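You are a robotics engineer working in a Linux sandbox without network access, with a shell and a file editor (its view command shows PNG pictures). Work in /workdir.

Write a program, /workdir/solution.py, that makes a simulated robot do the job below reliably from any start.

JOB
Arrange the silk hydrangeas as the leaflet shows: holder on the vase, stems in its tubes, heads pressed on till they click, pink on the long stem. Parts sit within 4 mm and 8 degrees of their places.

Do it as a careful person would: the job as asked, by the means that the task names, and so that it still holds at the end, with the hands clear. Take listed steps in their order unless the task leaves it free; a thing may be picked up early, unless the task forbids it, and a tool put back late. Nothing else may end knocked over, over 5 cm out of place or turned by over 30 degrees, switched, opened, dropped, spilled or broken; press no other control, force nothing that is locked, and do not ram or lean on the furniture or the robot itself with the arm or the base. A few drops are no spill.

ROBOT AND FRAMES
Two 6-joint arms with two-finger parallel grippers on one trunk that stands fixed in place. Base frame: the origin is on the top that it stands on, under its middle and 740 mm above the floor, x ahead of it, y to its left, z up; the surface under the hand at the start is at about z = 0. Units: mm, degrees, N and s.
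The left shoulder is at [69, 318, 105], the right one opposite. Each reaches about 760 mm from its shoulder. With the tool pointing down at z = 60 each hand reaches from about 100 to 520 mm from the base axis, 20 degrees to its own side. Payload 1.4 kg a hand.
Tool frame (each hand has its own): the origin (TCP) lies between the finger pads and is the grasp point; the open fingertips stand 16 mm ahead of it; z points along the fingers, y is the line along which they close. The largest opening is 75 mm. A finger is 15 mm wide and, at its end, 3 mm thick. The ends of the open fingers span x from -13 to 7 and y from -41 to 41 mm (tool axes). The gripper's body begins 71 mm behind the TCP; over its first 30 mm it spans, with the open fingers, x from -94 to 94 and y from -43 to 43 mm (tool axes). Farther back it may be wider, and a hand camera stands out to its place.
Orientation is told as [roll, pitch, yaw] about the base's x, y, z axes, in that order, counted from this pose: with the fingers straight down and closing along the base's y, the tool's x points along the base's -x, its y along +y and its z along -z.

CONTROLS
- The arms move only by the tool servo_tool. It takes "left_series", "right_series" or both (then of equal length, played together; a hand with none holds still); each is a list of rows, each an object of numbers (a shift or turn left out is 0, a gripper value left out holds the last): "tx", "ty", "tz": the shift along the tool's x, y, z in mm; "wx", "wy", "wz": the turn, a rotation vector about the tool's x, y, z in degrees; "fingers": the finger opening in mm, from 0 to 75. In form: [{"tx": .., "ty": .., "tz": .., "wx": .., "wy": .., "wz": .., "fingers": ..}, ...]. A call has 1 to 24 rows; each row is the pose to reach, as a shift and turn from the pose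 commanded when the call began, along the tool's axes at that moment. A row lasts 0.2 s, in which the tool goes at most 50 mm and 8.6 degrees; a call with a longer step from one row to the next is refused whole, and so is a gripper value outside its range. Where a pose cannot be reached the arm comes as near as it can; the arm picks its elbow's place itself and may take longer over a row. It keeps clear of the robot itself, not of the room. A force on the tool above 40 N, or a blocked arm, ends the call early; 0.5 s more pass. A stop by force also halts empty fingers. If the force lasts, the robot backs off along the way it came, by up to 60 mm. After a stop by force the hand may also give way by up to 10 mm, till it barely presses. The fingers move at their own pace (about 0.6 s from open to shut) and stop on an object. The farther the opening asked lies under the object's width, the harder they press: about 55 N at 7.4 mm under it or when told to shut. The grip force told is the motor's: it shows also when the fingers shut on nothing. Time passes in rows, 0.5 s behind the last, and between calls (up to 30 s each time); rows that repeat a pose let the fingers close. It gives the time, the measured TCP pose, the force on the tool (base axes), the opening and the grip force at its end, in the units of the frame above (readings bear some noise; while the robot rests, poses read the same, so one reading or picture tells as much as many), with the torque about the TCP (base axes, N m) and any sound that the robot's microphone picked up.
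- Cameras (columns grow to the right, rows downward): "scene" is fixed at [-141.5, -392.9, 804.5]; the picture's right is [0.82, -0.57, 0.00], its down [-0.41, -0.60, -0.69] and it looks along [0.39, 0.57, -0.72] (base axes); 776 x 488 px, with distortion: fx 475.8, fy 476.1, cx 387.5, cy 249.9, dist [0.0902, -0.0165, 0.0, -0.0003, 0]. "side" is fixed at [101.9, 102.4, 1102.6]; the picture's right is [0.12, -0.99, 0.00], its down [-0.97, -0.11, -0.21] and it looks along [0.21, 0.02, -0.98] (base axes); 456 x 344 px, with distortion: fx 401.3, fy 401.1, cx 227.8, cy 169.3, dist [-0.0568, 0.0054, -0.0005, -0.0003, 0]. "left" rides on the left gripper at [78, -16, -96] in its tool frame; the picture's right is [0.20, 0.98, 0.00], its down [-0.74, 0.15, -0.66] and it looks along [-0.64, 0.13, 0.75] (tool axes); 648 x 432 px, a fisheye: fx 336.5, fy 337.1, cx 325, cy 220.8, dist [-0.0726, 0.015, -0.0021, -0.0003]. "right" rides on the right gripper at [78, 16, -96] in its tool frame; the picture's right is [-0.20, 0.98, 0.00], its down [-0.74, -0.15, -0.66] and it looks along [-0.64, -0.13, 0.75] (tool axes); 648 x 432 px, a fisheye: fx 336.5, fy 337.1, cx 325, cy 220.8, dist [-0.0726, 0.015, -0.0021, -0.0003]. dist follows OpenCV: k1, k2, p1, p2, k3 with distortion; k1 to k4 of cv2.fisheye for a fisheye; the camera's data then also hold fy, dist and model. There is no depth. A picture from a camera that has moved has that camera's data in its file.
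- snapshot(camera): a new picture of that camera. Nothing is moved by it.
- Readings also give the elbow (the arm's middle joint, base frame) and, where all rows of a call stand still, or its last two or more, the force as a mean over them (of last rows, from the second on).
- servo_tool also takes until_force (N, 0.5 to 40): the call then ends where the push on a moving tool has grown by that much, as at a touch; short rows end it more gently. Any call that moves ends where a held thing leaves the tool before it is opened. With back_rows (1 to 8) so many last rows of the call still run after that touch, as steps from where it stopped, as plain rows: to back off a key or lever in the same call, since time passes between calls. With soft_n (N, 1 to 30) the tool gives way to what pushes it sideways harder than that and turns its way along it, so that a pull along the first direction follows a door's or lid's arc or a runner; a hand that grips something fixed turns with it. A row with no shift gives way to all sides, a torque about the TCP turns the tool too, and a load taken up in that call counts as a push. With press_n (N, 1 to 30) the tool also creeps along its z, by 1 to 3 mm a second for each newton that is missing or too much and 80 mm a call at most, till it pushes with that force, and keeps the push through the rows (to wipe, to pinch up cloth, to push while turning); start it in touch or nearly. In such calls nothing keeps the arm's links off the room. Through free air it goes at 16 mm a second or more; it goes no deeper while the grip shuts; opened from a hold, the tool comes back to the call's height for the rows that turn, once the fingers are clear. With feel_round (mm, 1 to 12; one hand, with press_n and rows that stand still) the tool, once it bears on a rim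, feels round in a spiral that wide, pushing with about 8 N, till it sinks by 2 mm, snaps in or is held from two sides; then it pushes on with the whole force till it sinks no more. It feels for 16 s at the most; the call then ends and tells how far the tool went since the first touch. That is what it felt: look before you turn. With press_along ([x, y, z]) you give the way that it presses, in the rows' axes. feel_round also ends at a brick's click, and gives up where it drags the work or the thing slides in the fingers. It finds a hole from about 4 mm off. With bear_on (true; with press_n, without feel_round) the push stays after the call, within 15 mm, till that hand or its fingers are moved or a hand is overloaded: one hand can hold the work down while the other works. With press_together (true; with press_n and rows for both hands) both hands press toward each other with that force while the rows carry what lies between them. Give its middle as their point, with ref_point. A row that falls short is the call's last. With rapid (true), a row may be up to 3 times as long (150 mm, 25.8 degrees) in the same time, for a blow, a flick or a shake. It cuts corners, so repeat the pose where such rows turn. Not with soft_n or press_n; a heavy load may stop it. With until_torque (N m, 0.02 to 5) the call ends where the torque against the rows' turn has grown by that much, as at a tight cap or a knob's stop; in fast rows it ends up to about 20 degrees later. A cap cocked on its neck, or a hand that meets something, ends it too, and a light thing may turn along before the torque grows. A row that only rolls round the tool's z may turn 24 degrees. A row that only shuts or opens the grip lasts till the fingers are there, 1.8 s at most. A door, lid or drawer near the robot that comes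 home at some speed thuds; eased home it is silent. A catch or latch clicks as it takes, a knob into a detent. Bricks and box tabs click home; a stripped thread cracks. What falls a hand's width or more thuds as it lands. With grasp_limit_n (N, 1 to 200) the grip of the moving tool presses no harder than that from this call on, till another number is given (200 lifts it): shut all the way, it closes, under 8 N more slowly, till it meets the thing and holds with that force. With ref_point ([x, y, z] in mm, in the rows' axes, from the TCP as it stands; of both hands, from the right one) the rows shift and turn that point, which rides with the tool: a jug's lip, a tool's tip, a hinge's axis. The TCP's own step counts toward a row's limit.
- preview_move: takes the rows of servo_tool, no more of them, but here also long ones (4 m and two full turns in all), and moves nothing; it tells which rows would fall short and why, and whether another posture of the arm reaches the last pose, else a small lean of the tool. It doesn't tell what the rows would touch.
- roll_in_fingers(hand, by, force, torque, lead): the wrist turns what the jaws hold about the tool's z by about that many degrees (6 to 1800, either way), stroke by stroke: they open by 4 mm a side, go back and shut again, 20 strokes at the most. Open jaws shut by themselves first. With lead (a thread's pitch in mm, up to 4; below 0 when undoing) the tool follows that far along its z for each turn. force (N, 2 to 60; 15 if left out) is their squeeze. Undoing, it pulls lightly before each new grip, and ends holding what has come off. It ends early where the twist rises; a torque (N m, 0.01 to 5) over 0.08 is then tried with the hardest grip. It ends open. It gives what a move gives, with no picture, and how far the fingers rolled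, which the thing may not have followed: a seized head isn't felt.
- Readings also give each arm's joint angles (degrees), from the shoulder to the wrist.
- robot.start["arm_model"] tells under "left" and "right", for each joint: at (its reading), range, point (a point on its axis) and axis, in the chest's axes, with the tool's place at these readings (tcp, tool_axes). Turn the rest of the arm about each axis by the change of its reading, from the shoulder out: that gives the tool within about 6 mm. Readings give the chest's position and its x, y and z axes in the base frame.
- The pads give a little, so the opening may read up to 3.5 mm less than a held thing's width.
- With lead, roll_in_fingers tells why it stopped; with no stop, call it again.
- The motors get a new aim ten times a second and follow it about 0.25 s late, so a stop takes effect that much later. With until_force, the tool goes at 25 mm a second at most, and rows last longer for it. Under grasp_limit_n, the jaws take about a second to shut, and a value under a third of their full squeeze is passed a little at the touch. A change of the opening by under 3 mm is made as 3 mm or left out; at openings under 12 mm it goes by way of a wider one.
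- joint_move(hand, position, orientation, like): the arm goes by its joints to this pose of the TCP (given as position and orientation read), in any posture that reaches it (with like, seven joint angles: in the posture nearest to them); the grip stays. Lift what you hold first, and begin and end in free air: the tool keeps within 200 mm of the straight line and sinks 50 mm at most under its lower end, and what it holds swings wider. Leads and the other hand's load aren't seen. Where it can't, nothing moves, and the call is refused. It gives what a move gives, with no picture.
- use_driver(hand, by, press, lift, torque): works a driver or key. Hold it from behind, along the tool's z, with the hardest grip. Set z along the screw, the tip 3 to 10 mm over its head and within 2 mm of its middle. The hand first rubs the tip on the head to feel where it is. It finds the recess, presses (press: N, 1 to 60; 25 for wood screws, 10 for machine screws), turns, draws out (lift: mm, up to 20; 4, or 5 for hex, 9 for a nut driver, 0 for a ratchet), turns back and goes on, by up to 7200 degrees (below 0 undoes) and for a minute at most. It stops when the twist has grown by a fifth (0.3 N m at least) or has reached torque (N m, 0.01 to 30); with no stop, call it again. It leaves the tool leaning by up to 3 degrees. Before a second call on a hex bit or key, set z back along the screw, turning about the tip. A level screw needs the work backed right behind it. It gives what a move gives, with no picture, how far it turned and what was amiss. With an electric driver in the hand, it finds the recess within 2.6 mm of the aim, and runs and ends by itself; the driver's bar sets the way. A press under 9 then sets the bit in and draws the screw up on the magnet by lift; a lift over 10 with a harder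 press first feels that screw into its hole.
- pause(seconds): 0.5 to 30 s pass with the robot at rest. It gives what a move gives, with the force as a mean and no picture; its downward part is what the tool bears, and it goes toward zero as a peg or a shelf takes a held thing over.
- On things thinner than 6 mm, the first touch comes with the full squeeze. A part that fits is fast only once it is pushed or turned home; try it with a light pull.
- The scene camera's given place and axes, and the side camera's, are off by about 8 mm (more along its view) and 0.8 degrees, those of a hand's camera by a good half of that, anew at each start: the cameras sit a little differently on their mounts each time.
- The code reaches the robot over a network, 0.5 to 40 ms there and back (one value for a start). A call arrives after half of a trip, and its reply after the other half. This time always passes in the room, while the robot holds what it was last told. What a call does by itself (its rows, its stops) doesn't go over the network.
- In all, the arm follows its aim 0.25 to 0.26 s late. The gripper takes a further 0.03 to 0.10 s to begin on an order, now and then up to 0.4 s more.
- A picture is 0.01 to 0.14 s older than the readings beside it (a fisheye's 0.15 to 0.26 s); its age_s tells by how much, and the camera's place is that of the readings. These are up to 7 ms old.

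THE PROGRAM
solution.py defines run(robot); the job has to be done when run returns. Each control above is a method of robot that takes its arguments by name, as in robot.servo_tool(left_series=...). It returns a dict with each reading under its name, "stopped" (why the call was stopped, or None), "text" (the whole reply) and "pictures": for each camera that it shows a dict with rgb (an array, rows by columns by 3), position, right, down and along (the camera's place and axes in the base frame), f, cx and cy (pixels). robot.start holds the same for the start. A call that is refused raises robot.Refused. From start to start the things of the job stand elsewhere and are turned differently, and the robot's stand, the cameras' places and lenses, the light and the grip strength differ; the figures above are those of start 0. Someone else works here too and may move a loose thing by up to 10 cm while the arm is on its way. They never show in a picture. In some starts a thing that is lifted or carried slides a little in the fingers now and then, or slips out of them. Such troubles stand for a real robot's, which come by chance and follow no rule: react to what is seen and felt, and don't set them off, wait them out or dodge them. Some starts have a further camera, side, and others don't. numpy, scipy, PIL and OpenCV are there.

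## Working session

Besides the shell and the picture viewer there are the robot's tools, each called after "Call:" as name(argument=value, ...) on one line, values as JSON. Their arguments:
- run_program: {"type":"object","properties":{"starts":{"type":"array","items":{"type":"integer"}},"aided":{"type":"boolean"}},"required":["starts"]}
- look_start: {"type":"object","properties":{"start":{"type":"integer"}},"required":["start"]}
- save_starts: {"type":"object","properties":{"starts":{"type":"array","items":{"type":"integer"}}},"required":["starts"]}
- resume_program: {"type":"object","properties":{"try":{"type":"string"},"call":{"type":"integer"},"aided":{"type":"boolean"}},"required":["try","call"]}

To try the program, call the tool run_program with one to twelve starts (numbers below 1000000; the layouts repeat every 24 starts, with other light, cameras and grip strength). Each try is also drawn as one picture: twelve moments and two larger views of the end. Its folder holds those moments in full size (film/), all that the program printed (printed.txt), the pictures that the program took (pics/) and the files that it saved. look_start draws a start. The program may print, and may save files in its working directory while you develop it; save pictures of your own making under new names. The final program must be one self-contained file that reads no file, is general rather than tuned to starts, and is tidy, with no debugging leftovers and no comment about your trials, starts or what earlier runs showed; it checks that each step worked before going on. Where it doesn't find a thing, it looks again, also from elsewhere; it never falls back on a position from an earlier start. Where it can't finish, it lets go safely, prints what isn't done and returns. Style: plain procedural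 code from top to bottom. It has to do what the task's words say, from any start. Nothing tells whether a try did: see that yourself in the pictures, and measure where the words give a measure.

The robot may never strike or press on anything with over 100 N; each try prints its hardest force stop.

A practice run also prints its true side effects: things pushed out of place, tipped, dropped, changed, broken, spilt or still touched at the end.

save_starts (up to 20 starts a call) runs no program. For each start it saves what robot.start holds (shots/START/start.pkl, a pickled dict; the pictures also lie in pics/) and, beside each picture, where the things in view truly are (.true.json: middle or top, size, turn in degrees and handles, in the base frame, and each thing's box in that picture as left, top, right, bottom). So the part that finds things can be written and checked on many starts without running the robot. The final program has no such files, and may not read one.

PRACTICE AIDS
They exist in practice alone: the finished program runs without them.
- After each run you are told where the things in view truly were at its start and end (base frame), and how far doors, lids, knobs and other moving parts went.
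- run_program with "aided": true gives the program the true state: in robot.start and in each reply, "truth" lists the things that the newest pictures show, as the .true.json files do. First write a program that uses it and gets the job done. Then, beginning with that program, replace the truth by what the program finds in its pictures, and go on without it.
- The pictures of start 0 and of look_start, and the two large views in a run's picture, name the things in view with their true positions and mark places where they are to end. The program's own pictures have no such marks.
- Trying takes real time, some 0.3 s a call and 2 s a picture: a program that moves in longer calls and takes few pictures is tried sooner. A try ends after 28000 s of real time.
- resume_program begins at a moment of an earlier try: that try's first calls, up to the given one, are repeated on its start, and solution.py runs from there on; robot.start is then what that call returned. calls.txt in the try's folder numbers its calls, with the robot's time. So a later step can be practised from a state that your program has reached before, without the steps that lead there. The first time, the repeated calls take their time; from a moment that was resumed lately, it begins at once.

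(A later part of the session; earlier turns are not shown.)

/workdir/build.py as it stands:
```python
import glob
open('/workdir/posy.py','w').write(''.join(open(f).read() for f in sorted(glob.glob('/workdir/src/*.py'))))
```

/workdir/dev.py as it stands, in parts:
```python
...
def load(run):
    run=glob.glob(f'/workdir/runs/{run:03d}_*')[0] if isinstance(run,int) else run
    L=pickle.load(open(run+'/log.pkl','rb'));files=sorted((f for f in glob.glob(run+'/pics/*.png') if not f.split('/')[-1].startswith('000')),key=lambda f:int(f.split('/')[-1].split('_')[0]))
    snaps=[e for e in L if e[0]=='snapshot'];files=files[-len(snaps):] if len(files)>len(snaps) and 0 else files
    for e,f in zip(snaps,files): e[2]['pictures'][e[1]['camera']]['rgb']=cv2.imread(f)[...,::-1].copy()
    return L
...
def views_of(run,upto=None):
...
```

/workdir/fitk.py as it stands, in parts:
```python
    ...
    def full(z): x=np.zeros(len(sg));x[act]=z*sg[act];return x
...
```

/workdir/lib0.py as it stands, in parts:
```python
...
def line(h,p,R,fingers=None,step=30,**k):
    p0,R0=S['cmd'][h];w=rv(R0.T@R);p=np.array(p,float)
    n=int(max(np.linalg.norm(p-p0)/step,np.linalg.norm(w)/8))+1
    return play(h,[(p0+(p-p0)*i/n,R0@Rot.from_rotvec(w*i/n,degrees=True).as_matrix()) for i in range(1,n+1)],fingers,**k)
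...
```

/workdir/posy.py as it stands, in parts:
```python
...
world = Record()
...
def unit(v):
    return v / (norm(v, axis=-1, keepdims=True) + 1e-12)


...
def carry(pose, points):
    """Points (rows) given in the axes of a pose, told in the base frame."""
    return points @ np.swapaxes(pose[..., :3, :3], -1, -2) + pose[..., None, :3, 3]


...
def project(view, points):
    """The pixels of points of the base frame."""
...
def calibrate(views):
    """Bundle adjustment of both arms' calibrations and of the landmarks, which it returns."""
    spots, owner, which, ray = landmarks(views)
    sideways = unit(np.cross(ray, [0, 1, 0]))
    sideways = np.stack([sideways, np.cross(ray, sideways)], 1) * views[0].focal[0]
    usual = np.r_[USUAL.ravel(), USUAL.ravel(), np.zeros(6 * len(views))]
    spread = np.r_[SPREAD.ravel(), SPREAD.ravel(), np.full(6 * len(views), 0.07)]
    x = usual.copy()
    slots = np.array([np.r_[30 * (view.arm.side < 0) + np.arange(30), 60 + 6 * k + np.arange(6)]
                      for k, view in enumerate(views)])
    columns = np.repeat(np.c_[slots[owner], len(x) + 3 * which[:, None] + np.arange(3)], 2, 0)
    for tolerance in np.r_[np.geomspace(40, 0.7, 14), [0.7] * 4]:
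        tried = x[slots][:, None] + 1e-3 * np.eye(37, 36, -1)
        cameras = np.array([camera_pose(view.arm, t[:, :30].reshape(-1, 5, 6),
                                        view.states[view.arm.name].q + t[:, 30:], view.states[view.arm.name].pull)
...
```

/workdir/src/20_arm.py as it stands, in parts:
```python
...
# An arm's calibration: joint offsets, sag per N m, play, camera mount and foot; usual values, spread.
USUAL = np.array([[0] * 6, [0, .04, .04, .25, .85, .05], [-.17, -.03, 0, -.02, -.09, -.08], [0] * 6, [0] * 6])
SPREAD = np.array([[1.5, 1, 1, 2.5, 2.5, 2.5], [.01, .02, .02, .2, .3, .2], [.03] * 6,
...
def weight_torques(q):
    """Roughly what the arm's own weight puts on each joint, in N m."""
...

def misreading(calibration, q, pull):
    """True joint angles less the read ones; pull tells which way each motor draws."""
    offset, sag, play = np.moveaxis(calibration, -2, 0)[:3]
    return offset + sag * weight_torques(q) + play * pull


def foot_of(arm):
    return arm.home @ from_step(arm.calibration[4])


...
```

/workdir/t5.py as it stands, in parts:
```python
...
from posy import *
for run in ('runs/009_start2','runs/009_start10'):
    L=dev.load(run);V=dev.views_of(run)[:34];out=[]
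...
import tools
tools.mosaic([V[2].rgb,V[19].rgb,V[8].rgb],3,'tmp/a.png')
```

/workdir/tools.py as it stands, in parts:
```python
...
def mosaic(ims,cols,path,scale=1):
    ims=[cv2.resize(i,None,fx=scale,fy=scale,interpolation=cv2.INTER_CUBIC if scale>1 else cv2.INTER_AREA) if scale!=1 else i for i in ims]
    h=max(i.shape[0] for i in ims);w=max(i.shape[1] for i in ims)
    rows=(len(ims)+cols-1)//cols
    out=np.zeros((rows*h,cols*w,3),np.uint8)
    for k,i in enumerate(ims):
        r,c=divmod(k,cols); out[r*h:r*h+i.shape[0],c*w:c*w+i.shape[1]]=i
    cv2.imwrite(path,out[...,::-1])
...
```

```bash
cd /workdir && python - <<'EOF'
s=open('src/20_arm.py').read()
a=s.index('def misreading');b=s.index('def foot_of')
s=s[:a]+'''def misreading(calibration, q, pull):
    """True joint angles less the read ones. Weight, or else the last motion, takes up a joint's play."""
    offset, sag, play = np.moveaxis(calibration, -2, 0)[:3]
    torque = weight_torques(q)
    return offset + sag * torque + play * np.tanh(25 * torque - 2 * pull)


'''+s[b:]
s=s.replace("[0, .04, .04, .25, .85, .05], [-.17, -.03, 0, -.02, -.09, -.08]","[0, .04, .04, .2, .6, .05], [.17, .1, .1, .1, .13, .08]")
open('src/20_arm.py','w').write(s)
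EOF
python build.py; cat > t6.py <<'EOF'
import dev,posy,sys,pickle,glob,time,copy,inspect
from posy import *
exec(inspect.getsource(posy.calibrate).replace("np.full(6 * len(views), 0.07)","np.tile([.2]*6,len(views))"),posy.__dict__)
run='runs/009_start10';V=dev.views_of(run)[:34];L=pickle.load(open(run+'/lm.pkl','rb'));posy.landmarks=lambda v:copy.deepcopy(L)
posy.calibrate(V);x,miss,owner,*_=world.debug;e=x[60:].reshape(-1,6);n=np.bincount(owner,norm(miss,axis=1)<1,34);m=np.bincount(owner)
print(x[:60].reshape(10,6))
for k in range(17): s=V[k].states['left'];print(k,s.q.round(),V[k].sent[0]-s.q,e[k],n[k],m[k])
EOF
python t6.py
```

```text
[[-2.76 -0.56  0.38 -6.9   0.08  1.21]
 [-0.    0.03  0.04  0.14  0.64  0.06]
 [ 0.17  0.1   0.1   0.1   0.12  0.08]
 [-1.68  0.42  2.72  0.29 -0.29 -0.2 ]
 [-1.47  2.88  2.2   0.02  0.53 -0.  ]
 [-2.8   0.51 -0.3   0.48 -1.87  3.48]
 [-0.    0.04  0.04  0.18  0.58  0.06]
 [ 0.16  0.1   0.1   0.1   0.13  0.09]
 [ 3.52 -4.74 -5.72 -0.47  0.17  0.19]
 [ 1.47 -2.88 -2.2  -0.35 -0.53 -0.  ]]
0 [ 30.  24.  65.  65. -24. -99.] [ 0.31  0.68 -0.47  0.29 -0.77 -0.62] [0. 0. 0. 0. 0. 0.] 0.0 0
1 [  65.    1.  109.   64.   44. -106.] [ 0.32 -0.97  0.75  0.57  1.02  0.71] [-0.11  0.03  0.01  0.13 -0.03 -0.12] 37.0 48
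2 [ 45. -30. 114.  79.  11.  34.] [-0.28 -0.15  0.61  0.72 -0.47  0.76] [ 0.05 -0.04  0.01 -0.1  -0.51  0.27] 183.0 212
3 [70. -6. 91. 80.  1. 79.] [ 0.48  0.53 -1.1  -0.38 -0.61  0.71] [-0.07  0.13  0.11 -0.11 -0.06  0.02] 61.0 74
4 [55. 19. 66. 80.  4. 84.] [-0.26  0.81 -1.31 -0.5   0.64  0.62] [0.03 0.04 0.07 0.08 0.12 0.05] 46.0 76
5 [35. 29. 55. 51. 15. 71.] [-0.23  0.8  -0.56 -1.35  0.54 -0.72] [ 0.11 -0.18  0.1   0.24 -0.07 -0.04] 78.0 98
6 [ 50.  -4. 119.  16.  34.  85.] [ 0.28 -0.92  0.95 -1.12  0.7   0.42] [ 0.14  0.04 -0.05  0.05  0.04 -0.14] 108.0 140
7 [-20.  -5. 119.  19.  40.  99.] [-0.35 -0.51  0.33  0.78  0.58  0.8 ] [-0.05  0.   -0.07  0.    0.02 -0.01] 3.0 4
8 [-34. -30.  96.  79.   6.  71.] [-0.6  -0.2  -0.73  0.52 -1.07 -0.92] [ 0.01 -0.05  0.01 -0.19  0.33 -0.3 ] 127.0 149
9 [-60. -21. 124.  75. -39.  75.] [-0.33  0.51  0.8   0.16 -1.11 -0.02] [ 0.04  0.09  0.04  0.09  0.02 -0.05] 209.0 245
10 [-60. -16. 134.   1. -31.  56.] [ 0.38  0.63  0.72 -0.94  0.59 -0.72] [-0.16 -0.14  0.06  0.02  0.01  0.11] 28.0 36
11 [-40.  23.  57.  79.   4. -49.] [ 0.41  1.34 -1.7   1.19  0.74 -0.74] [ 0.1  -0.01  0.1  -0.09  0.08  0.15] 185.0 220
12 [-20.  16.  56.  79. -19. -31.] [ 0.27 -0.97 -0.94  0.46 -0.84  0.68] [-0.09  0.06 -0.12  0.04 -0.12 -0.05] 292.0 321
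13 [-45.   1. 114.  21. -44. -84.] [-0.32 -1.    0.73 -0.9  -0.96 -0.59] [ 0.05 -0.   -0.07 -0.02 -0.    0.32] 304.0 344
14 [-60. -25. 101.  69. -11. -84.] [-0.34 -0.09 -1.1   0.74  0.6  -0.75] [-0.16  0.12 -0.04 -0.21  0.17 -0.09] 50.0 69
15 [-50. -21. 129.  31.  19. -94.] [ 0.43  0.55  0.7  -0.86  1.01 -0.72] [ 0.06 -0.15  0.02  0.02  0.04 -0.14] 15.0 19
16 [ -0.  -6. 101.  59.   1.  -1.] [ 0.23  0.72 -1.26  0.97 -0.58  0.64] [-0.01  0.04 -0.17  0.02 -0.02  0.02] 288.0 314
```

```bash
cd /workdir && cat > t6.py <<'EOF'
import dev,posy,sys,pickle,glob,time,copy,inspect
from posy import *
exec(inspect.getsource(posy.calibrate).replace("np.full(6 * len(views), 0.07)","np.tile([.1]*6,len(views))"),posy.__dict__)
run='runs/009_start10';V=dev.views_of(run)[:34];L=pickle.load(open(run+'/lm.pkl','rb'))
for sc in (-.006,0,.006):
    M=copy.deepcopy(L);r=M[3];th=np.arccos(r[:,2:])*(1+sc);r[:]=np.c_[unit(r[:,:2])*np.sin(th),np.cos(th)];posy.landmarks=lambda v:M
    posy.calibrate(V);x,miss,owner,cams,spots,which=world.debug;e=x[60:].reshape(-1,6);d=norm(miss,axis=1)
    print(sc,np.median(d[owner<17]),np.median(d[owner>=17]),e[:17].std(),e[17:].std(),e[2],e[8],x[:6])
    if sc==0:
        import tools;ims=[]
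        for k in (2,8,13):
            v=V[k];v.camera=cams[k];im=cv2.resize(v.rgb,None,fx=1,fy=1);s=owner==k
            p=project(v,spots[which[s]]);o=project(v,carry(v.camera,L[3][s]*100))
            for a,b in zip(p,o): cv2.line(im,tuple(b.astype(int)),tuple((b+np.clip(a-b,-3,3)*15).astype(int)),(255,0,0),1);cv2.circle(im,tuple(b.astype(int)),1,(0,0,255))
            ims.append(im)
        tools.mosaic(ims,3,'tmp/a.png')
EOF
python t6.py
```

```text
-0.006 0.27825346106252274 0.22528429309532816 0.09166262117213868 0.05086857528974867 [ 0.01 -0.05  0.04 -0.1  -0.45  0.29] [ 0.09 -0.04 -0.04 -0.08  0.19 -0.29] [-2.83 -0.6   0.51 -6.98  0.12  1.29]
0 0.27725674673666095 0.21629238534837225 0.0905111264664162 0.043915468957214654 [ 0.06 -0.04  0.02 -0.1  -0.47  0.23] [ 0.02 -0.05 -0.04 -0.09  0.27 -0.27] [-2.8  -0.64  0.5  -6.96  0.07  1.23]
0.006 0.2834623988064672 0.22273337922285624 0.10407126306123655 0.06275725318984927 [ 0.1  -0.02  0.02 -0.12 -0.48  0.16] [-0.06 -0.06 -0.05 -0.09  0.34 -0.25] [-2.77 -0.68  0.5  -6.96  0.03  1.18]
```

```bash
cd /workdir && ls && wc -l src/*.py && cat src/00_head.py src/10_geom.py src/20_arm.py
```

```text
__pycache__
build.py
cache.py
cal.py
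cal2.py
design.py
dev.py
edge.py
fing.py
fitk.py
g_fing.py
g_grip.py
g_holder.py
g_stem.py
geo.py
kin0.py
lib0.py
pics
posy.py
runs
sfm.py
shots
solution.py
src
start0
t1.py
t2.py
t3.py
t4.py
t5.py
t6.py
tmp
tools.py
   26 src/00_head.py
   69 src/10_geom.py
  143 src/20_arm.py
   46 src/25_body.py
   76 src/30_cam.py
  104 src/40_cal.py
   84 src/50_path.py
   35 src/60_survey.py
  583 total
"""Arranges the silk hydrangeas: holder on the vase, stems in its tubes, heads on the stems.

The hands first look over the table and calibrate both arms from those pictures. Each part is then
found by its colour, measured by its outline, picked up by whichever arm can bring it to its place,
and lined up there while the other hand watches from the side.

Lengths are in mm and angles in degrees. A pose is a 4 x 4 matrix; most functions take stacks.
"""
from types import SimpleNamespace as Record

import cv2
import numpy as np
from numpy.linalg import inv, norm
from scipy import ndimage, sparse
from scipy.sparse.linalg import spsolve
from scipy.spatial.transform import Rotation

UP = np.array([0.0, 0.0, 1.0])
world = Record()
dice = np.random.default_rng(1)


class Setback(Exception):
    """A step did not work out; it may be tried again."""


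# ---------------------------------------------------------------- poses

def unit(v):
    return v / (norm(v, axis=-1, keepdims=True) + 1e-12)


def dot(a, b):
    return (a * b).sum(-1)


def angle(a, b):
    return np.degrees(np.arccos(np.clip(dot(unit(a), unit(b)), -1, 1)))


def heading(azimuth, elevation=0.0):
    a, e = np.broadcast_arrays(np.radians(azimuth), np.radians(elevation))
    return np.stack([np.cos(a) * np.cos(e), np.sin(a) * np.cos(e), np.sin(e)], -1)


def shift(x=0.0, y=0.0, z=0.0):
    offset = np.stack(np.broadcast_arrays(x, y, z), -1)
    pose = np.tile(np.eye(4), offset.shape[:-1] + (1, 1))
    pose[..., :3, 3] = offset
    return pose


def spin(axis, degrees):
    """A turn about the axis "x", "y" or "z"."""
    i, j = {"x": (1, 2), "y": (2, 0), "z": (0, 1)}[axis]
    a = np.radians(degrees)
    pose = np.tile(np.eye(4), np.shape(a) + (1, 1))
    pose[..., i, i] = pose[..., j, j] = np.cos(a)
    pose[..., j, i], pose[..., i, j] = np.sin(a), -np.sin(a)
    return pose


def from_step(step):
    """The pose for a shift and a rotation vector."""
    step = np.asarray(step, float)
    pose = shift(*np.moveaxis(step[..., :3], -1, 0))
    turn = Rotation.from_rotvec(step[..., 3:].reshape(-1, 3), degrees=True)
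    pose[..., :3, :3] = turn.as_matrix().reshape(step.shape[:-1] + (3, 3))
    return pose


def to_step(pose):
    turn = Rotation.from_matrix(pose[..., :3, :3].reshape(-1, 3, 3)).as_rotvec(degrees=True)
    return np.concatenate([pose[..., :3, 3], turn.reshape(pose.shape[:-2] + (3,))], -1)


def frame(origin, z, toward_x):
    z = unit(np.asarray(z, float))
    y = unit(np.cross(z, toward_x))
    columns = np.stack(np.broadcast_arrays(np.cross(y, z), y, z, origin), -1)
    pose = np.tile(np.eye(4), columns.shape[:-2] + (1, 1))
    pose[..., :3, :] = columns
    return pose


def carry(pose, points):
    """Points (rows) given in the axes of a pose, told in the base frame."""
    return points @ np.swapaxes(pose[..., :3, :3], -1, -2) + pose[..., None, :3, 3]


def lifted(pose, offset):
    """The pose moved by an offset along the base's axes."""
    return shift(*np.moveaxis(np.asarray(offset, float), -1, 0)) @ pose


# ---------------------------------------------------------------- the arms

LOWEST = np.array([-148.0, -88, 22, -88, -84, -118])
HIGHEST = np.array([148.0, 118, 175, 88, 84, 118])
TOOL = spin("y", 180) @ shift(44, 0, 166.3)
DRAG = np.array([0.3, 0.85, 0.65, 0.7, 0.6, 0.6])  # how far each joint trails its command
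PLAY = np.array([0.17, 0.1, 0.1, 0.1, 0.09, 0.08])

# An arm's calibration: joint offsets, sag per N m, play, camera mount and foot; usual values, spread.
USUAL = np.array([[0] * 6, [0, .04, .04, .2, .6, .05], [.17, .1, .1, .1, .13, .08], [0] * 6, [0] * 6])
SPREAD = np.array([[1.5, 1, 1, 2.5, 2.5, 2.5], [.01, .02, .02, .2, .3, .2], [.03] * 6,
                   [5, 5, 5, .35, .35, .35], [2.5, 2.5, 2.5, .3, .3, .01]])


def new_arm(name):
    side = 1 if name == "left" else -1
    mount = frame([78.2, -16.2 * side, -96.35], [-0.6422, 0.1333 * side, 0.7549],
                  [0.2031 * side, 0.9792, 0])
    return Record(name=name, side=side, home=shift(60, 300 * side, 105), mount=mount,
                  calibration=USUAL.astype(float), q=None, sent=None, pull=np.zeros(6), held=None)


def links(q):
    """Poses of the turret, upper arm, forearm, two wrist links and tool, from the arm's foot."""
    turret = spin("z", q[..., 0])
    upper = turret @ shift(20) @ spin("y", q[..., 1])
    fore = upper @ shift(0, 0, 264) @ spin("y", q[..., 2] - 90)
    wrist = fore @ shift(245, 0, 60) @ spin("y", q[..., 3] - 90)
    palm = wrist @ shift(0, 0, -74) @ spin("x", -q[..., 4])
    return turret, upper, fore, wrist, palm, palm @ spin("z", -q[..., 5]) @ TOOL


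def solve_joints(foot, tool):
    """The joint angles for a tool pose; NaN where it is too far off."""
    flange = inv(foot) @ tool @ inv(TOOL)
    turret = np.degrees(np.arctan2(flange[..., 1, 3], flange[..., 0, 3]))
    m = spin("z", -turret) @ flange
    pitch = np.arctan2(m[..., 0, 2], m[..., 2, 2])
    out, up = m[..., 0, 3] - 20 + 74 * np.sin(pitch), m[..., 2, 3] + 74 * np.cos(pitch)
    fore = np.hypot(245, 60)
    cosine = (out ** 2 + up ** 2 - 264 ** 2 - fore ** 2) / (2 * 264 * fore)
    bend = np.arccos(np.where(abs(cosine) <= 1, cosine, np.nan))
    shoulder = np.arctan2(out, up) - np.arctan2(fore * np.sin(bend), 264 + fore * np.cos(bend))
    elbow = bend + np.arctan2(60, 245)
    return np.degrees(np.stack([
        np.radians(turret), shoulder, elbow, pitch + np.pi - shoulder - elbow,
        np.arcsin(np.clip(m[..., 1, 2], -1, 1)), -np.arctan2(m[..., 1, 0], m[..., 1, 1])], -1))


def weight_torques(q):
    """Roughly what the arm's own weight puts on each joint, in N m."""
    turret, upper, fore, wrist, palm, tool = links(q)
    centres = [carry(link, np.array([centre]))[..., 0, :] for link, centre in (
        (upper, (0, 0, 132)), (fore, (122, 0, 30)), (wrist, (0, 0, -37)), (palm, (0, 0, 0)),
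        (tool, (-39, 0, -106)))]
    hinges = [(upper, upper[..., :3, 1]), (fore, fore[..., :3, 1]), (wrist, wrist[..., :3, 1]),
              (palm, -palm[..., :3, 0]), (palm, tool[..., :3, 2])]
    torques = np.zeros(q.shape)
    for j, (link, axis) in enumerate(hinges):
        for centre, kg in list(zip(centres, (1.3, 0.9, 0.45, 0.35, 0.8)))[j:]:
            torques[..., j + 1] += dot(np.cross(centre - link[..., :3, 3], -9.81e-3 * kg * UP), axis)
    return torques


def misreading(calibration, q, pull):
    """True joint angles less the read ones. Weight, or else the last motion, takes up a joint's play."""
    offset, sag, play = np.moveaxis(calibration, -2, 0)[:3]
    torque = weight_torques(q)
    return offset + sag * torque + play * np.tanh(25 * torque - 2 * pull)


def foot_of(arm):
    return arm.home @ from_step(arm.calibration[4])


def true_joints(arm):
    return arm.q + misreading(arm.calibration, arm.q, arm.pull)


def tool_at(arm, q):
    return foot_of(arm) @ links(q)[-1]


def tool_of(arm):
    return tool_at(arm, true_joints(arm))


def other(arm):
    return world.arms[world.arms[0] is arm]


def take_readings(reply):
    """Notes each arm's motor angles, and at which end of its play each joint rests."""
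    for arm in world.arms:
        tool = shift(*reply[arm.name + "_position"])
        tool[:3, :3] = Rotation.from_euler("xyz", reply[arm.name + "_orientation"], degrees=True).as_matrix()
        tool = tool @ spin("y", 180)
        read = np.delete(np.array(reply[arm.name + "_joint angles"], float), 2) - [0, 0, 0, 0, 90, 0]
        read[[0, 4, 5]] *= -arm.side
        solved = solve_joints(arm.home, tool)
        q = np.where(abs(solved - read) < 0.2, (solved + read) / 2, read)
        if arm.q is not None:
            arm.pull = np.clip(arm.pull + (q - arm.q) / PLAY, -1, 1)
        arm.q, arm.sent = q, q if arm.sent is None else arm.sent
        arm.width = reply[arm.name + "_gripper_width"]
        arm.force = np.array(reply[arm.name + "_force"])


def send(arm, path, fingers=None, **options):
    """Plays a list of motor angles, one row each, and returns the last reply."""
    for first in range(0, len(path), 24):
        part = np.array(path[first:first + 24])
        steps = to_step(inv(links(arm.sent)[-1]) @ links(part)[-1])
        rows = [dict(zip(("tx", "ty", "tz", "wx", "wy", "wz"), step.tolist())) for step in steps]
        if fingers is not None:
            rows = [dict(row, fingers=float(fingers)) for row in rows]
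        reply = world.robot.servo_tool(**{arm.name + "_series": rows}, **options)
        cut_short = reply["stopped"] or "out of reach" in reply["text"]
        arm.sent = None if cut_short else part[-1]
        take_readings(reply)
        if cut_short:
            raise Setback(f"the {arm.name} arm was stopped: {reply['stopped'] or 'out of reach'}")
    return reply


def hold(arm, rows=3, **options):
    return send(arm, [arm.sent] * rows, **options)


def sweep(arm, corners, pace=32.0, settle=0):
    """Moves through true joint angles, straight in joint space and at most pace mm a row."""
    path, start = [], arm.sent
    for corner in corners:
        end = corner - misreading(arm.calibration, corner, 0)
        tools = links(np.linspace(start, end, 21))[-1]
        steps = to_step(inv(tools[:-1]) @ tools[1:])
        effort = 20 * max(norm(steps[:, :3], axis=1).max(), 4.2 * norm(steps[:, 3:], axis=1).max())
        share = np.linspace(0, 1, int(1.3 * effort / pace) + 3)[1:, None]
        path += list(start + (end - start) * (share - 0.3 * np.sin(2 * np.pi * share) / (2 * np.pi)))
        start = end
    send(arm, path + [start] * settle)
```

```bash
cd /workdir && cat src/25_body.py src/30_cam.py src/40_cal.py
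```

```text
# ---------------------------------------------------------------- the room the arms take up

# Balls (x, y, z, radius). A finger's y counts from its pad; its first five balls are the tip.
FINGER_BALLS = np.array(
    [(x, 1.5, 13, 3.2) for x in (-3, 3.5)] + [(x, 2.2, 5, 4.5) for x in (-11, -4, 3)]
    + [(x, 3.2, -6, 6) for x in (-17, -8, 1.5)] + [(x, 6, -20, 8.5) for x in (-25, -13, -1)]
    + [(x, 10, -38, 12) for x in (-36, -20, -4)] + [(x, 12, -59, 16) for x in (-80, -56, -32, -8)])
PALM_BALLS = np.array(
    [(x, y, -82, 21) for x in (-78, -44, -10) for y in (-27, 0, 27)] + [(-44, 0, z, 35) for z in (-112, -150)])
WRIST_BALLS = np.array([(0, 0, 0, 42), (0, 0, -60, 40), (62, 0, -70, 42)])
FORE_BALLS = np.array([(0, 0, 0, 52)] + [(x, 0, 58, 40) for x in (30, 80, 135, 190)])
UPPER_BALLS = np.array([(0, 0, z, 42) for z in (0, 55, 110, 165, 215)])
TURRET_BALLS = np.array([(0, 0, -85, 48), (5, 0, -40, 48)])
MAST_BALLS = np.array([(35 - 0.17 * z, 0, z, 52 if z < 100 else 36) for z in range(20, 700, 45)])
TRUNK_COUNT = len(UPPER_BALLS) + len(TURRET_BALLS)


def carry_balls(pose, balls):
    centres = carry(pose, balls[:, :3])
    return np.concatenate([centres, np.broadcast_to(balls[:, 3:], centres.shape[:-1] + (1,))], -1)


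def hand_balls(arm, width):
    """The gripper and its camera, in the tool's axes; the ten fingertip balls come first."""
    finger = FINGER_BALLS + [0, width / 2, 0, 0]
    fingers = np.stack([finger, finger * [1, -1, 1, 1]], 1).reshape(-1, 4)
    camera = carry(arm.mount @ from_step(arm.calibration[3]), np.array([(0, 0, -10)]))[0]
    bracket = np.linspace([-10, 0, -122, 10], [*camera, 10], 6)[1:-1]
    return np.vstack([fingers, PALM_BALLS, bracket, [*camera, 20]])


def arm_balls(arm, q, width):
    """The whole arm at true joint angles, from the fingertips to the foot."""
    turret, upper, fore, wrist, _, tool = (foot_of(arm) @ link for link in links(q))
    return np.concatenate([carry_balls(tool, hand_balls(arm, width)), carry_balls(wrist, WRIST_BALLS),
                           carry_balls(fore, FORE_BALLS), carry_balls(upper, UPPER_BALLS),
                           carry_balls(turret, TURRET_BALLS)], -2)


def gaps(balls, others):
    """For each ball, the distance from its surface to that of the nearest of the others."""
    a, b = balls[..., :3], others[..., :3]
    squares = dot(a, a)[..., None] - 2 * a @ np.swapaxes(b, -1, -2) + dot(b, b)[..., None, :]
    return (np.sqrt(np.maximum(squares, 0)) - others[..., None, :, 3]).min(-1, initial=999) - balls[..., 3]


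# ---------------------------------------------------------------- pictures

# Cuts through a finger, from the tip back: z, the far edge's x, thickness.
FINGER = np.array([(16, -5, 3), (2, -17, 5.5), (-12, -26, 8), (-32, -39, 17), (-52, -54, 25), (-69, -94, 25)])


def project(view, points):
    """The pixels of points of the base frame."""
    x, y, z = np.moveaxis((points - view.camera[:3, 3]) @ view.camera[:3, :3], -1, 0)
    off = np.hypot(x, y) + 1e-9
    theta = np.minimum(np.arctan2(off, z), 1.5)
    scale = theta * np.polyval(view.lens, theta ** 2) / off
    return np.stack([x * scale, y * scale], -1) * view.focal + view.centre


def rays(view, pixels):
    """Directions in the camera's axes."""
    flat = (pixels - view.centre) / view.focal
    theta = off = norm(flat, axis=-1, keepdims=True)
    for _ in range(8):
        theta = off / np.polyval(view.lens, theta ** 2)
    return np.concatenate([unit(flat) * np.sin(theta), np.cos(theta)], -1)


def pick(image, pixels):
    """The image's values at the nearest pixels; those of its border outside."""
    column = np.clip(pixels[..., 0] + 0.5, 0, image.shape[1] - 1).astype(int)
    row = np.clip(pixels[..., 1] + 0.5, 0, image.shape[0] - 1).astype(int)
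    return image[row, column]


def camera_pose(arm, calibration, q, pull):
    joints = q + misreading(calibration, q, pull)
    mount = arm.mount @ from_step(calibration[..., 3, :])
    return arm.home @ from_step(calibration[..., 4, :]) @ links(joints)[-1] @ mount


def finger_mask(view, tool, width):
    """Where the hand's own fingers are in its picture."""
    mask = np.zeros(view.rgb.shape[:2], np.uint8)
    pieces = [[(x, y, z) for x in (-94, -44, 6.5) for y in np.linspace(-44, 44, 9) for z in (-67, -80)]]
    for side in (-1, 1):
        cuts = [[(x, side * (width / 2 + y), z) for x in (far, 6.5) for y in (0, thick)]
                for z, far, thick in FINGER]
        pieces += [a + b for a, b in zip(cuts, cuts[1:])]
    for corners in pieces:
        pixels = project(view, carry(tool, np.array(corners)))
        cv2.fillConvexPoly(mask, cv2.convexHull(pixels.round().astype(np.int32)), 1)
    return mask


def snapshot(arm):
    picture = world.robot.snapshot(camera=arm.name)["pictures"][arm.name]
    view = Record(arm=arm, rgb=np.ascontiguousarray(picture["rgb"]), lens=np.r_[picture["dist"][3::-1], 1],
                  focal=np.array([picture["f"], picture["fy"]]), centre=np.array([picture["cx"], picture["cy"]]),
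                  states={a.name: Record(q=a.q, pull=a.pull, width=a.width) for a in world.arms})
    develop(view)
    world.views.append(view)
    return view


def develop(view):
    """Works out where the camera and both tools stood, and which pixels show the room."""
    own = view.states[view.arm.name]
    view.camera = camera_pose(view.arm, view.arm.calibration, own.q, own.pull)
    for arm in world.arms:
        state = view.states[arm.name]
        state.joints = state.q + misreading(arm.calibration, state.q, state.pull)
        state.tool = tool_at(arm, state.joints)
    rows, columns = np.indices(view.rgb.shape[:2])
    blind = finger_mask(view, own.tool, own.width)
    blind[np.hypot(columns - view.centre[0], rows - view.centre[1]) > 0.98 * view.focal[0]] = 1
    blind[[0, -1]] = blind[:, [0, -1]] = 1
    view.clear = cv2.dilate(blind, np.ones((7, 7))) == 0


# ---------------------------------------------------------------- calibration

def keypoints(view):
    sift = cv2.SIFT_create(nfeatures=1500, contrastThreshold=0.012)
    mask = cv2.erode(view.clear.astype(np.uint8), np.ones((15, 15)))
    keys, words = sift.detectAndCompute(cv2.cvtColor(view.rgb, cv2.COLOR_RGB2GRAY), mask)
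    if len(keys) < 2:
        return np.tile(UP, (2, 1)), np.zeros((2, 128), np.float32)
    pixels = np.array([key.pt for key in keys]) - 0.25
    return rays(view, pixels), np.sqrt(words / words.sum(1, keepdims=True))


def matches(view_a, view_b, keys_a, keys_b):
    """Index pairs of keypoints that look alike and fit one relative pose of the two cameras."""
    alike = keys_a[1] @ keys_b[1].T
    i, j = np.arange(len(alike)), alike.argmax(1)
    best, good = alike[i, j], alike.argmax(0)[j] == i
    alike[i, j] = 0
    a, b = keys_a[0], keys_b[0][j]
    across = np.cross(a @ view_a.camera[:3, :3].T, b @ view_b.camera[:3, :3].T)
    good &= (1 - best < 0.64 * (1 - alike.max(1))) & (angle(a, b) > 1)
    good &= abs(across @ unit(view_b.camera[:3, 3] - view_a.camera[:3, 3])) < 0.15
    if good.sum() < 12:
        return []
    a, b = a[good], b[good]
    _, fits = cv2.findEssentialMat(a[:, :2] / a[:, 2:], b[:, :2] / b[:, 2:], np.eye(3),
                                   cv2.USAC_MAGSAC, 0.999, 1.2 / view_a.focal[0])
    if fits is None or fits.sum() < 10:
        return []
    return np.c_[i, j][good][fits.ravel() > 0]


def landmarks(views):
    """Spots seen in three pictures or more: their rough places, and each sighting's view, spot and ray."""
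    keys = [keypoints(view) for view in views]
    first = np.cumsum([0] + [len(k[0]) for k in keys])
    pairs = np.array([pair + first[[a, b]] for a in range(len(views)) for b in range(a)
                      for pair in matches(views[a], views[b], keys[a], keys[b])]).reshape(-1, 2)
    graph = sparse.coo_matrix((np.ones(len(pairs)), pairs.T), shape=(first[-1], first[-1]))
    label = sparse.csgraph.connected_components(graph, directed=False)[1]
    owner, ray = np.repeat(np.arange(len(views)), np.diff(first)), np.vstack([k[0] for k in keys])
    cameras = np.array([view.camera for view in views])
    spots, sightings = [], []
    for group in np.flatnonzero(np.bincount(label) >= 3):
        members = np.flatnonzero(label == group)
        members = members[np.bincount(owner[members])[owner[members]] == 1]
        if len(members) < 3:
            continue
        eyes = cameras[owner[members], :3, 3]
        ways = np.einsum("nij,nj->ni", cameras[owner[members], :3, :3], ray[members])
        across = np.eye(3) - ways[:, :, None] * ways[:, None]
        spot = np.linalg.solve(across.sum(0) + 1e-9 * np.eye(3), np.einsum("nij,nj->i", across, eyes))
        depth = dot(spot - eyes, ways)
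        if depth.min() > 60 and depth.max() < 1500:
            sightings += [(member, len(spots)) for member in members]
            spots.append(spot)
    if len(spots) < 100:
        raise Setback("the pictures show too little to calibrate the arms")
    members, which = np.array(sightings).T
    return np.array(spots), owner[members], which, ray[members]


def calibrate(views):
    """Bundle adjustment of both arms' calibrations and of the landmarks, which it returns."""
    spots, owner, which, ray = landmarks(views)
    sideways = unit(np.cross(ray, [0, 1, 0]))
    sideways = np.stack([sideways, np.cross(ray, sideways)], 1) * views[0].focal[0]
    usual = np.r_[USUAL.ravel(), USUAL.ravel(), np.zeros(6 * len(views))]
    spread = np.r_[SPREAD.ravel(), SPREAD.ravel(), np.full(6 * len(views), 0.07)]
    x = usual.copy()
    slots = np.array([np.r_[30 * (view.arm.side < 0) + np.arange(30), 60 + 6 * k + np.arange(6)]
                      for k, view in enumerate(views)])
    columns = np.repeat(np.c_[slots[owner], len(x) + 3 * which[:, None] + np.arange(3)], 2, 0)
    for tolerance in np.r_[np.geomspace(40, 0.7, 14), [0.7] * 4]:
        tried = x[slots][:, None] + 1e-3 * np.eye(37, 36, -1)
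        cameras = np.array([camera_pose(view.arm, t[:, :30].reshape(-1, 5, 6),
                                        view.states[view.arm.name].q + t[:, 30:], view.states[view.arm.name].pull)
                            for view, t in zip(views, tried)])
        slopes = to_step(inv(cameras[:, :1]) @ cameras[:, 1:]) / 1e-3
        turns = cameras[owner, 0, :3, :3]
        seen = np.einsum("nji,nj->ni", turns, spots[which] - cameras[owner, 0, :3, 3])
        way = unit(seen)
        miss = np.einsum("nij,nj->ni", sideways, way)
        weight = (dot(way, ray) > 0.5) / (1 + dot(miss, miss) / (2 * tolerance) ** 2) / (0.6 * tolerance)
        by_seen = (sideways - miss[:, :, None] * way[:, None]) * (weight / norm(seen, axis=1))[:, None, None]
        by_camera = np.concatenate([-by_seen, np.radians(np.cross(by_seen, seen[:, None]))], 2)
        block = np.concatenate([by_camera @ slopes[owner].swapaxes(1, 2), by_seen @ turns.swapaxes(1, 2)], 2)
        jacobian = sparse.csr_matrix((block.ravel(), columns.ravel(), 39 * np.arange(len(columns) + 1)),
                                     shape=(len(columns), len(x) + spots.size))
        stiffness = np.r_[spread ** -2.0, np.full(spots.size, 1e-5)]
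        gradient = jacobian.T @ (miss * weight[:, None]).ravel()
        gradient[:len(x)] += (x - usual) / spread ** 2
        step = spsolve((jacobian.T @ jacobian + sparse.diags(stiffness)).tocsc(), -gradient,
                       permc_spec="MMD_AT_PLUS_A")
        x += step[:len(x)]
        spots += np.clip(step[len(x):].reshape(-1, 3), -200, 200)
    for arm, calibration in zip(world.arms, x[:60].reshape(2, 5, 6)):
        arm.calibration = calibration
    for view in views:
        develop(view)
    world.debug = (x, miss, owner, cameras[:, 0], spots, which)
    return spots[np.bincount(which, norm(miss, axis=1) < 1.2) >= 3]
```

```bash
cd /workdir && cat src/50_path.py src/60_survey.py dev.py cache.py tools.py build.py
```

```text
# ---------------------------------------------------------------- free ways

def surroundings(arm, skip=(), partner=True):
    """Balls for all that the arm has to keep off, but for the table and the leaflet."""
    balls = [MAST_BALLS, world.sockets]
    balls += [balls_of(part) for part in world.parts
              if part is not arm.held and not any(part is s for s in skip)]
    if partner:
        balls.append(arm_balls(other(arm), true_joints(other(arm)), other(arm).width))
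    return np.vstack(balls)


def leaflet_gaps(balls):
    """The leaflet counts as a wedge behind its sloping face."""
    across, _, off = np.moveaxis(carry(inv(world.leaflet.pose), balls[..., :3]), -1, 0)
    outside = np.stack([off, abs(across) - world.leaflet.half_width, balls[..., 2] - world.leaflet.top], -1)
    return norm(np.maximum(outside, 0), axis=-1) + np.minimum(outside.max(-1), 0) - balls[..., 3]


def clearance(arm, q, width, around, floor, load=None):
    """The least free distance at each posture. Fingertips may come 10 mm nearer to the floor."""
    balls = arm_balls(arm, q, width)
    moving, trunk = balls[..., :-TRUNK_COUNT, :], balls[..., -TRUNK_COUNT:, :]
    hand = moving[..., :-len(WRIST_BALLS) - len(FORE_BALLS), :]
    if load is not None:
        held = carry_balls(tool_at(arm, q), load)
        moving, hand = np.concatenate([moving, held], -2), np.concatenate([hand, held], -2)
    height = moving[..., 2] - moving[..., 3] - floor
    height[..., :10] += 10
    free = np.minimum.reduce([height, leaflet_gaps(moving), gaps(moving, around)]).min(-1)
    return np.minimum.reduce([free, gaps(hand, trunk).min(-1) - 8, gaps(trunk, around).min(-1) + 30])


def load_of(arm):
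    return None if arm.held is None else carry_balls(arm.held.grip, arm.held.kind.balls)


def find_way(arm, goal, margin=22.0):
    """Corners of a way in joint space; near its ends it may keep as little room as they have."""
    start, around, load = true_joints(arm), surroundings(arm), load_of(arm)
    weights = np.array([7, 7, 6, 4, 3.5, 2.5])
    ends = clearance(arm, np.array([start, goal]), arm.width, around, world.floor, load) - 2
    best, found = None, 0
    for attempt in range(900):
        shares = np.sort(dice.uniform(0, 1, min(attempt, 1 + attempt % 2)))[:, None]
        reach = min(0.15 + attempt / 150, 1) * np.array([20, 25, 25, 35, 25, 30])
        vias = start + shares * (goal - start) + reach * (dice.normal(size=(len(shares), 6)) - [0, .6, 0, .3, 0, 0])
        corners = np.vstack([start, np.clip(vias, LOWEST + 4, HIGHEST - 4), goal])
        along = np.r_[0, np.cumsum(norm(np.diff(corners, axis=0) * weights, axis=1) + 1e-6)]
        if best is not None and along[-1] > best[0]:
            found += 0.1
        else:
            for spacing in (90, 12):
                marks = np.linspace(0, along[-1], int(along[-1] / spacing) + 3)
                way = np.stack([np.interp(marks, along, column) for column in corners.T], 1)
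                needed = np.minimum(ends[0] + 0.08 * marks, ends[1] + 0.08 * (along[-1] - marks))
                if np.any(clearance(arm, way, arm.width, around, world.floor, load) < np.minimum(needed, margin)):
                    break
            else:
                best, found = (along[-1], corners[1:]), found + (1 if attempt else 9)
        if found >= 3:
            break
    if best is None:
        raise Setback(f"the {arm.name} arm has no free way")
    return best[1]


def travel(arm, goal, settle=4):
    sweep(arm, find_way(arm, goal), 32.0 if arm.held is None else 24.0, settle)


def straight(arm, tools, pace=12.0, settle=0):
    """Moves the tool in straight lines through the given poses."""
    path, start = [], tool_of(arm)
    for end in tools:
        step = to_step(inv(start) @ end)
        count = int(max(norm(step[:3]), 3 * norm(step[3:])) / pace) + 1
        q = solve_joints(foot_of(arm), start @ from_step(np.linspace(0, 1, count + 1)[1:, None] * step))
        if np.isnan(q).any():
            raise Setback(f"the {arm.name} arm does not reach that far")
        path, start = path + list(np.clip(q - misreading(arm.calibration, q, 0), LOWEST - 2, HIGHEST + 2)), end
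    send(arm, path + path[-1:] * settle)


# ---------------------------------------------------------------- the first look round

REST = np.array([0.0, -5, 100, 60, 0, 0])
ROUND = np.array([  # postures of the left arm that cover its side of the table and work every joint
    (30, 25, 65, 65, -25, -100), (65, 0, 110, 65, 45, -105), (45, -30, 115, 80, 10, 35), (70, -5, 90, 80, 0, 80),
    (55, 20, 65, 80, 5, 85), (35, 30, 55, 50, 15, 70), (50, -5, 120, 15, 35, 85), (-20, -5, 120, 20, 40, 100),
    (-35, -30, 95, 80, 5, 70), (-60, -20, 125, 75, -40, 75), (-60, -15, 135, 0, -30, 55), (-40, 25, 55, 80, 5, -50),
    (-20, 15, 55, 80, -20, -30), (-45, 0, 115, 20, -45, -85), (-60, -25, 100, 70, -10, -85),
    (-50, -20, 130, 30, 20, -95), REST])


def mirrored(arm, q):
    return q * [arm.side, 1, 1, 1, arm.side, arm.side]


def set_up(robot):
    """Until the table has been seen, the hands stay high and well short of where a leaflet may stand."""
    world.robot, world.arms = robot, [new_arm("left"), new_arm("right")]
    world.views, world.parts, world.sockets, world.floor = [], [], np.zeros((0, 4)), 115.0
    world.leaflet = Record(pose=frame([435, 0, 0], heading(180, 34), [0, -1, 0]), half_width=999, top=300)
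    take_readings(robot.start)


def look_round():
    for arm in world.arms:
        sweep(arm, [np.r_[arm.q[0], REST[1:]]])
        hold(arm, 1, fingers=0)
        travel(arm, REST)
    for arm in world.arms:
        for posture in ROUND:
            travel(arm, mirrored(arm, posture))
            snapshot(arm)
    return calibrate(world.views)


"logging wrapper and replay for development"
import pickle,time,glob,traceback,numpy as np,cv2,copy
np.set_printoptions(precision=2,suppress=True,linewidth=170)
def strip(r):
    r=dict(r);r['pictures']={k:{a:b for a,b in v.items() if a!='rgb'} for k,v in r.get('pictures',{}).items()};return r
class Logger:
    def __init__(s,robot): s.r=robot;s.start=robot.start;s.Refused=robot.Refused;s.log=[('start',{},strip(robot.start),None)];s.t0=time.time();s.spent=0
    def __getattr__(s,name):
        def f(**k):
            import posy
            t=time.time();r=getattr(s.r,name)(**k);s.spent+=time.time()-t
            s.log.append((name,k,strip(r),[a.sent for a in posy.world.arms]))
            if len(s.log)%100==0:s.save()
            return r
        return f
    def save(s): pickle.dump(s.log,open('log.pkl','wb'))
def logged(robot,f):
    L=Logger(robot)
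    try: f(L)
    except Exception: traceback.print_exc(file=__import__('sys').stdout)
    finally: L.save();print('calls',len(L.log),'pics',sum(n=='snapshot' for n,*_ in L.log),'real %.0f robot %.0f'%(time.time()-L.t0,L.spent))
def load(run):
    run=glob.glob(f'/workdir/runs/{run:03d}_*')[0] if isinstance(run,int) else run
    L=pickle.load(open(run+'/log.pkl','rb'));files=sorted((f for f in glob.glob(run+'/pics/*.png') if not f.split('/')[-1].startswith('000')),key=lambda f:int(f.split('/')[-1].split('_')[0]))
    snaps=[e for e in L if e[0]=='snapshot'];files=files[-len(snaps):] if len(files)>len(snaps) and 0 else files
    for e,f in zip(snaps,files): e[2]['pictures'][e[1]['camera']]['rgb']=cv2.imread(f)[...,::-1].copy()
    return L
class End(BaseException): pass
class Replay:
    Refused=type('Refused',(Exception,),{})
    def __init__(s,run,stop=None): s.L=load(run);s.start=s.L[0][2];s.i=0;s.stop=stop or len(s.L)-1
    def __getattr__(s,name):
        def f(**k):
            s.i+=1
            if s.i>s.stop: raise End('end of log')
            n,kk,r,_=s.L[s.i]
            if n!=name or set(k)!=set(kk): raise End(f'diverged at {s.i}')
            return r
        return f
def views_of(run,upto=None):
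    "rebuild the views of a log without running the program"
    import posy as P
    L=load(run);R=type('R',(),{})();R.start=L[0][2];P.set_up(R)
    for i,(n,k,r,sent) in enumerate(L[:upto]):
        if n=='snapshot':
            R.snapshot=lambda camera:r
            for a,s_ in zip(P.world.arms,sent): a.sent=s_
            v=P.snapshot(P.world.arms[k['camera']=='right']);v.sent=sent;v.call=i
        elif 'left_position' in r: P.take_readings(r)
    return P.world.views
def surveyed(run):
    import posy as P
    V=views_of(run)[:34];del P.world.views[34:];c,spots=pickle.load(open(run+'/cal2.pkl','rb'))
    for a,k in zip(P.world.arms,c): a.calibration=k
    for v in V: P.develop(v)
    return V,spots
RUNS=sorted(glob.glob('/workdir/runs/00[89]_*'),key=lambda r:int(r.split('start')[1]))
def truth(run):
    import tools
    return tools.truth(int(run.split('start')[1])%24)
import os;os.environ['OMP_NUM_THREADS']='1';os.environ['OPENBLAS_NUM_THREADS']='1'
import dev,posy,sys,pickle,glob,time
from posy import *
cv2.setNumThreads(1)
for run in sys.argv[1:]:
    t=time.time();V=dev.views_of(run)[:34];spots=calibrate(V);x,miss,*_=world.debug
    pickle.dump(([a.calibration for a in world.arms],spots),open(run+'/cal2.pkl','wb'))
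    print(run,'%.0fs'%(time.time()-t),np.median(norm(miss,axis=1)).round(3),x[60:].reshape(-1,6).std(0)*100,x[24:30],x[12:18])
import pickle,numpy as np,json,glob,cv2
def mosaic(ims,cols,path,scale=1):
    ims=[cv2.resize(i,None,fx=scale,fy=scale,interpolation=cv2.INTER_CUBIC if scale>1 else cv2.INTER_AREA) if scale!=1 else i for i in ims]
    h=max(i.shape[0] for i in ims);w=max(i.shape[1] for i in ims)
    rows=(len(ims)+cols-1)//cols
    out=np.zeros((rows*h,cols*w,3),np.uint8)
    for k,i in enumerate(ims):
        r,c=divmod(k,cols); out[r*h:r*h+i.shape[0],c*w:c*w+i.shape[1]]=i
    cv2.imwrite(path,out[...,::-1])
def start(s): return pickle.load(open(f'shots/{s}/start.pkl','rb'))
def truth(s):
    th={}
    for f in glob.glob(f'shots/{s}/pics/*.true.json'):
        for t in json.load(open(f))['things']: th[(t['name'],tuple(t['centre']))]=t
    return [th[k] for k in sorted(th)]
def rd(p): return cv2.imread(p)[...,::-1].copy()
import glob
open('/workdir/posy.py','w').write(''.join(open(f).read() for f in sorted(glob.glob('/workdir/src/*.py'))))
```

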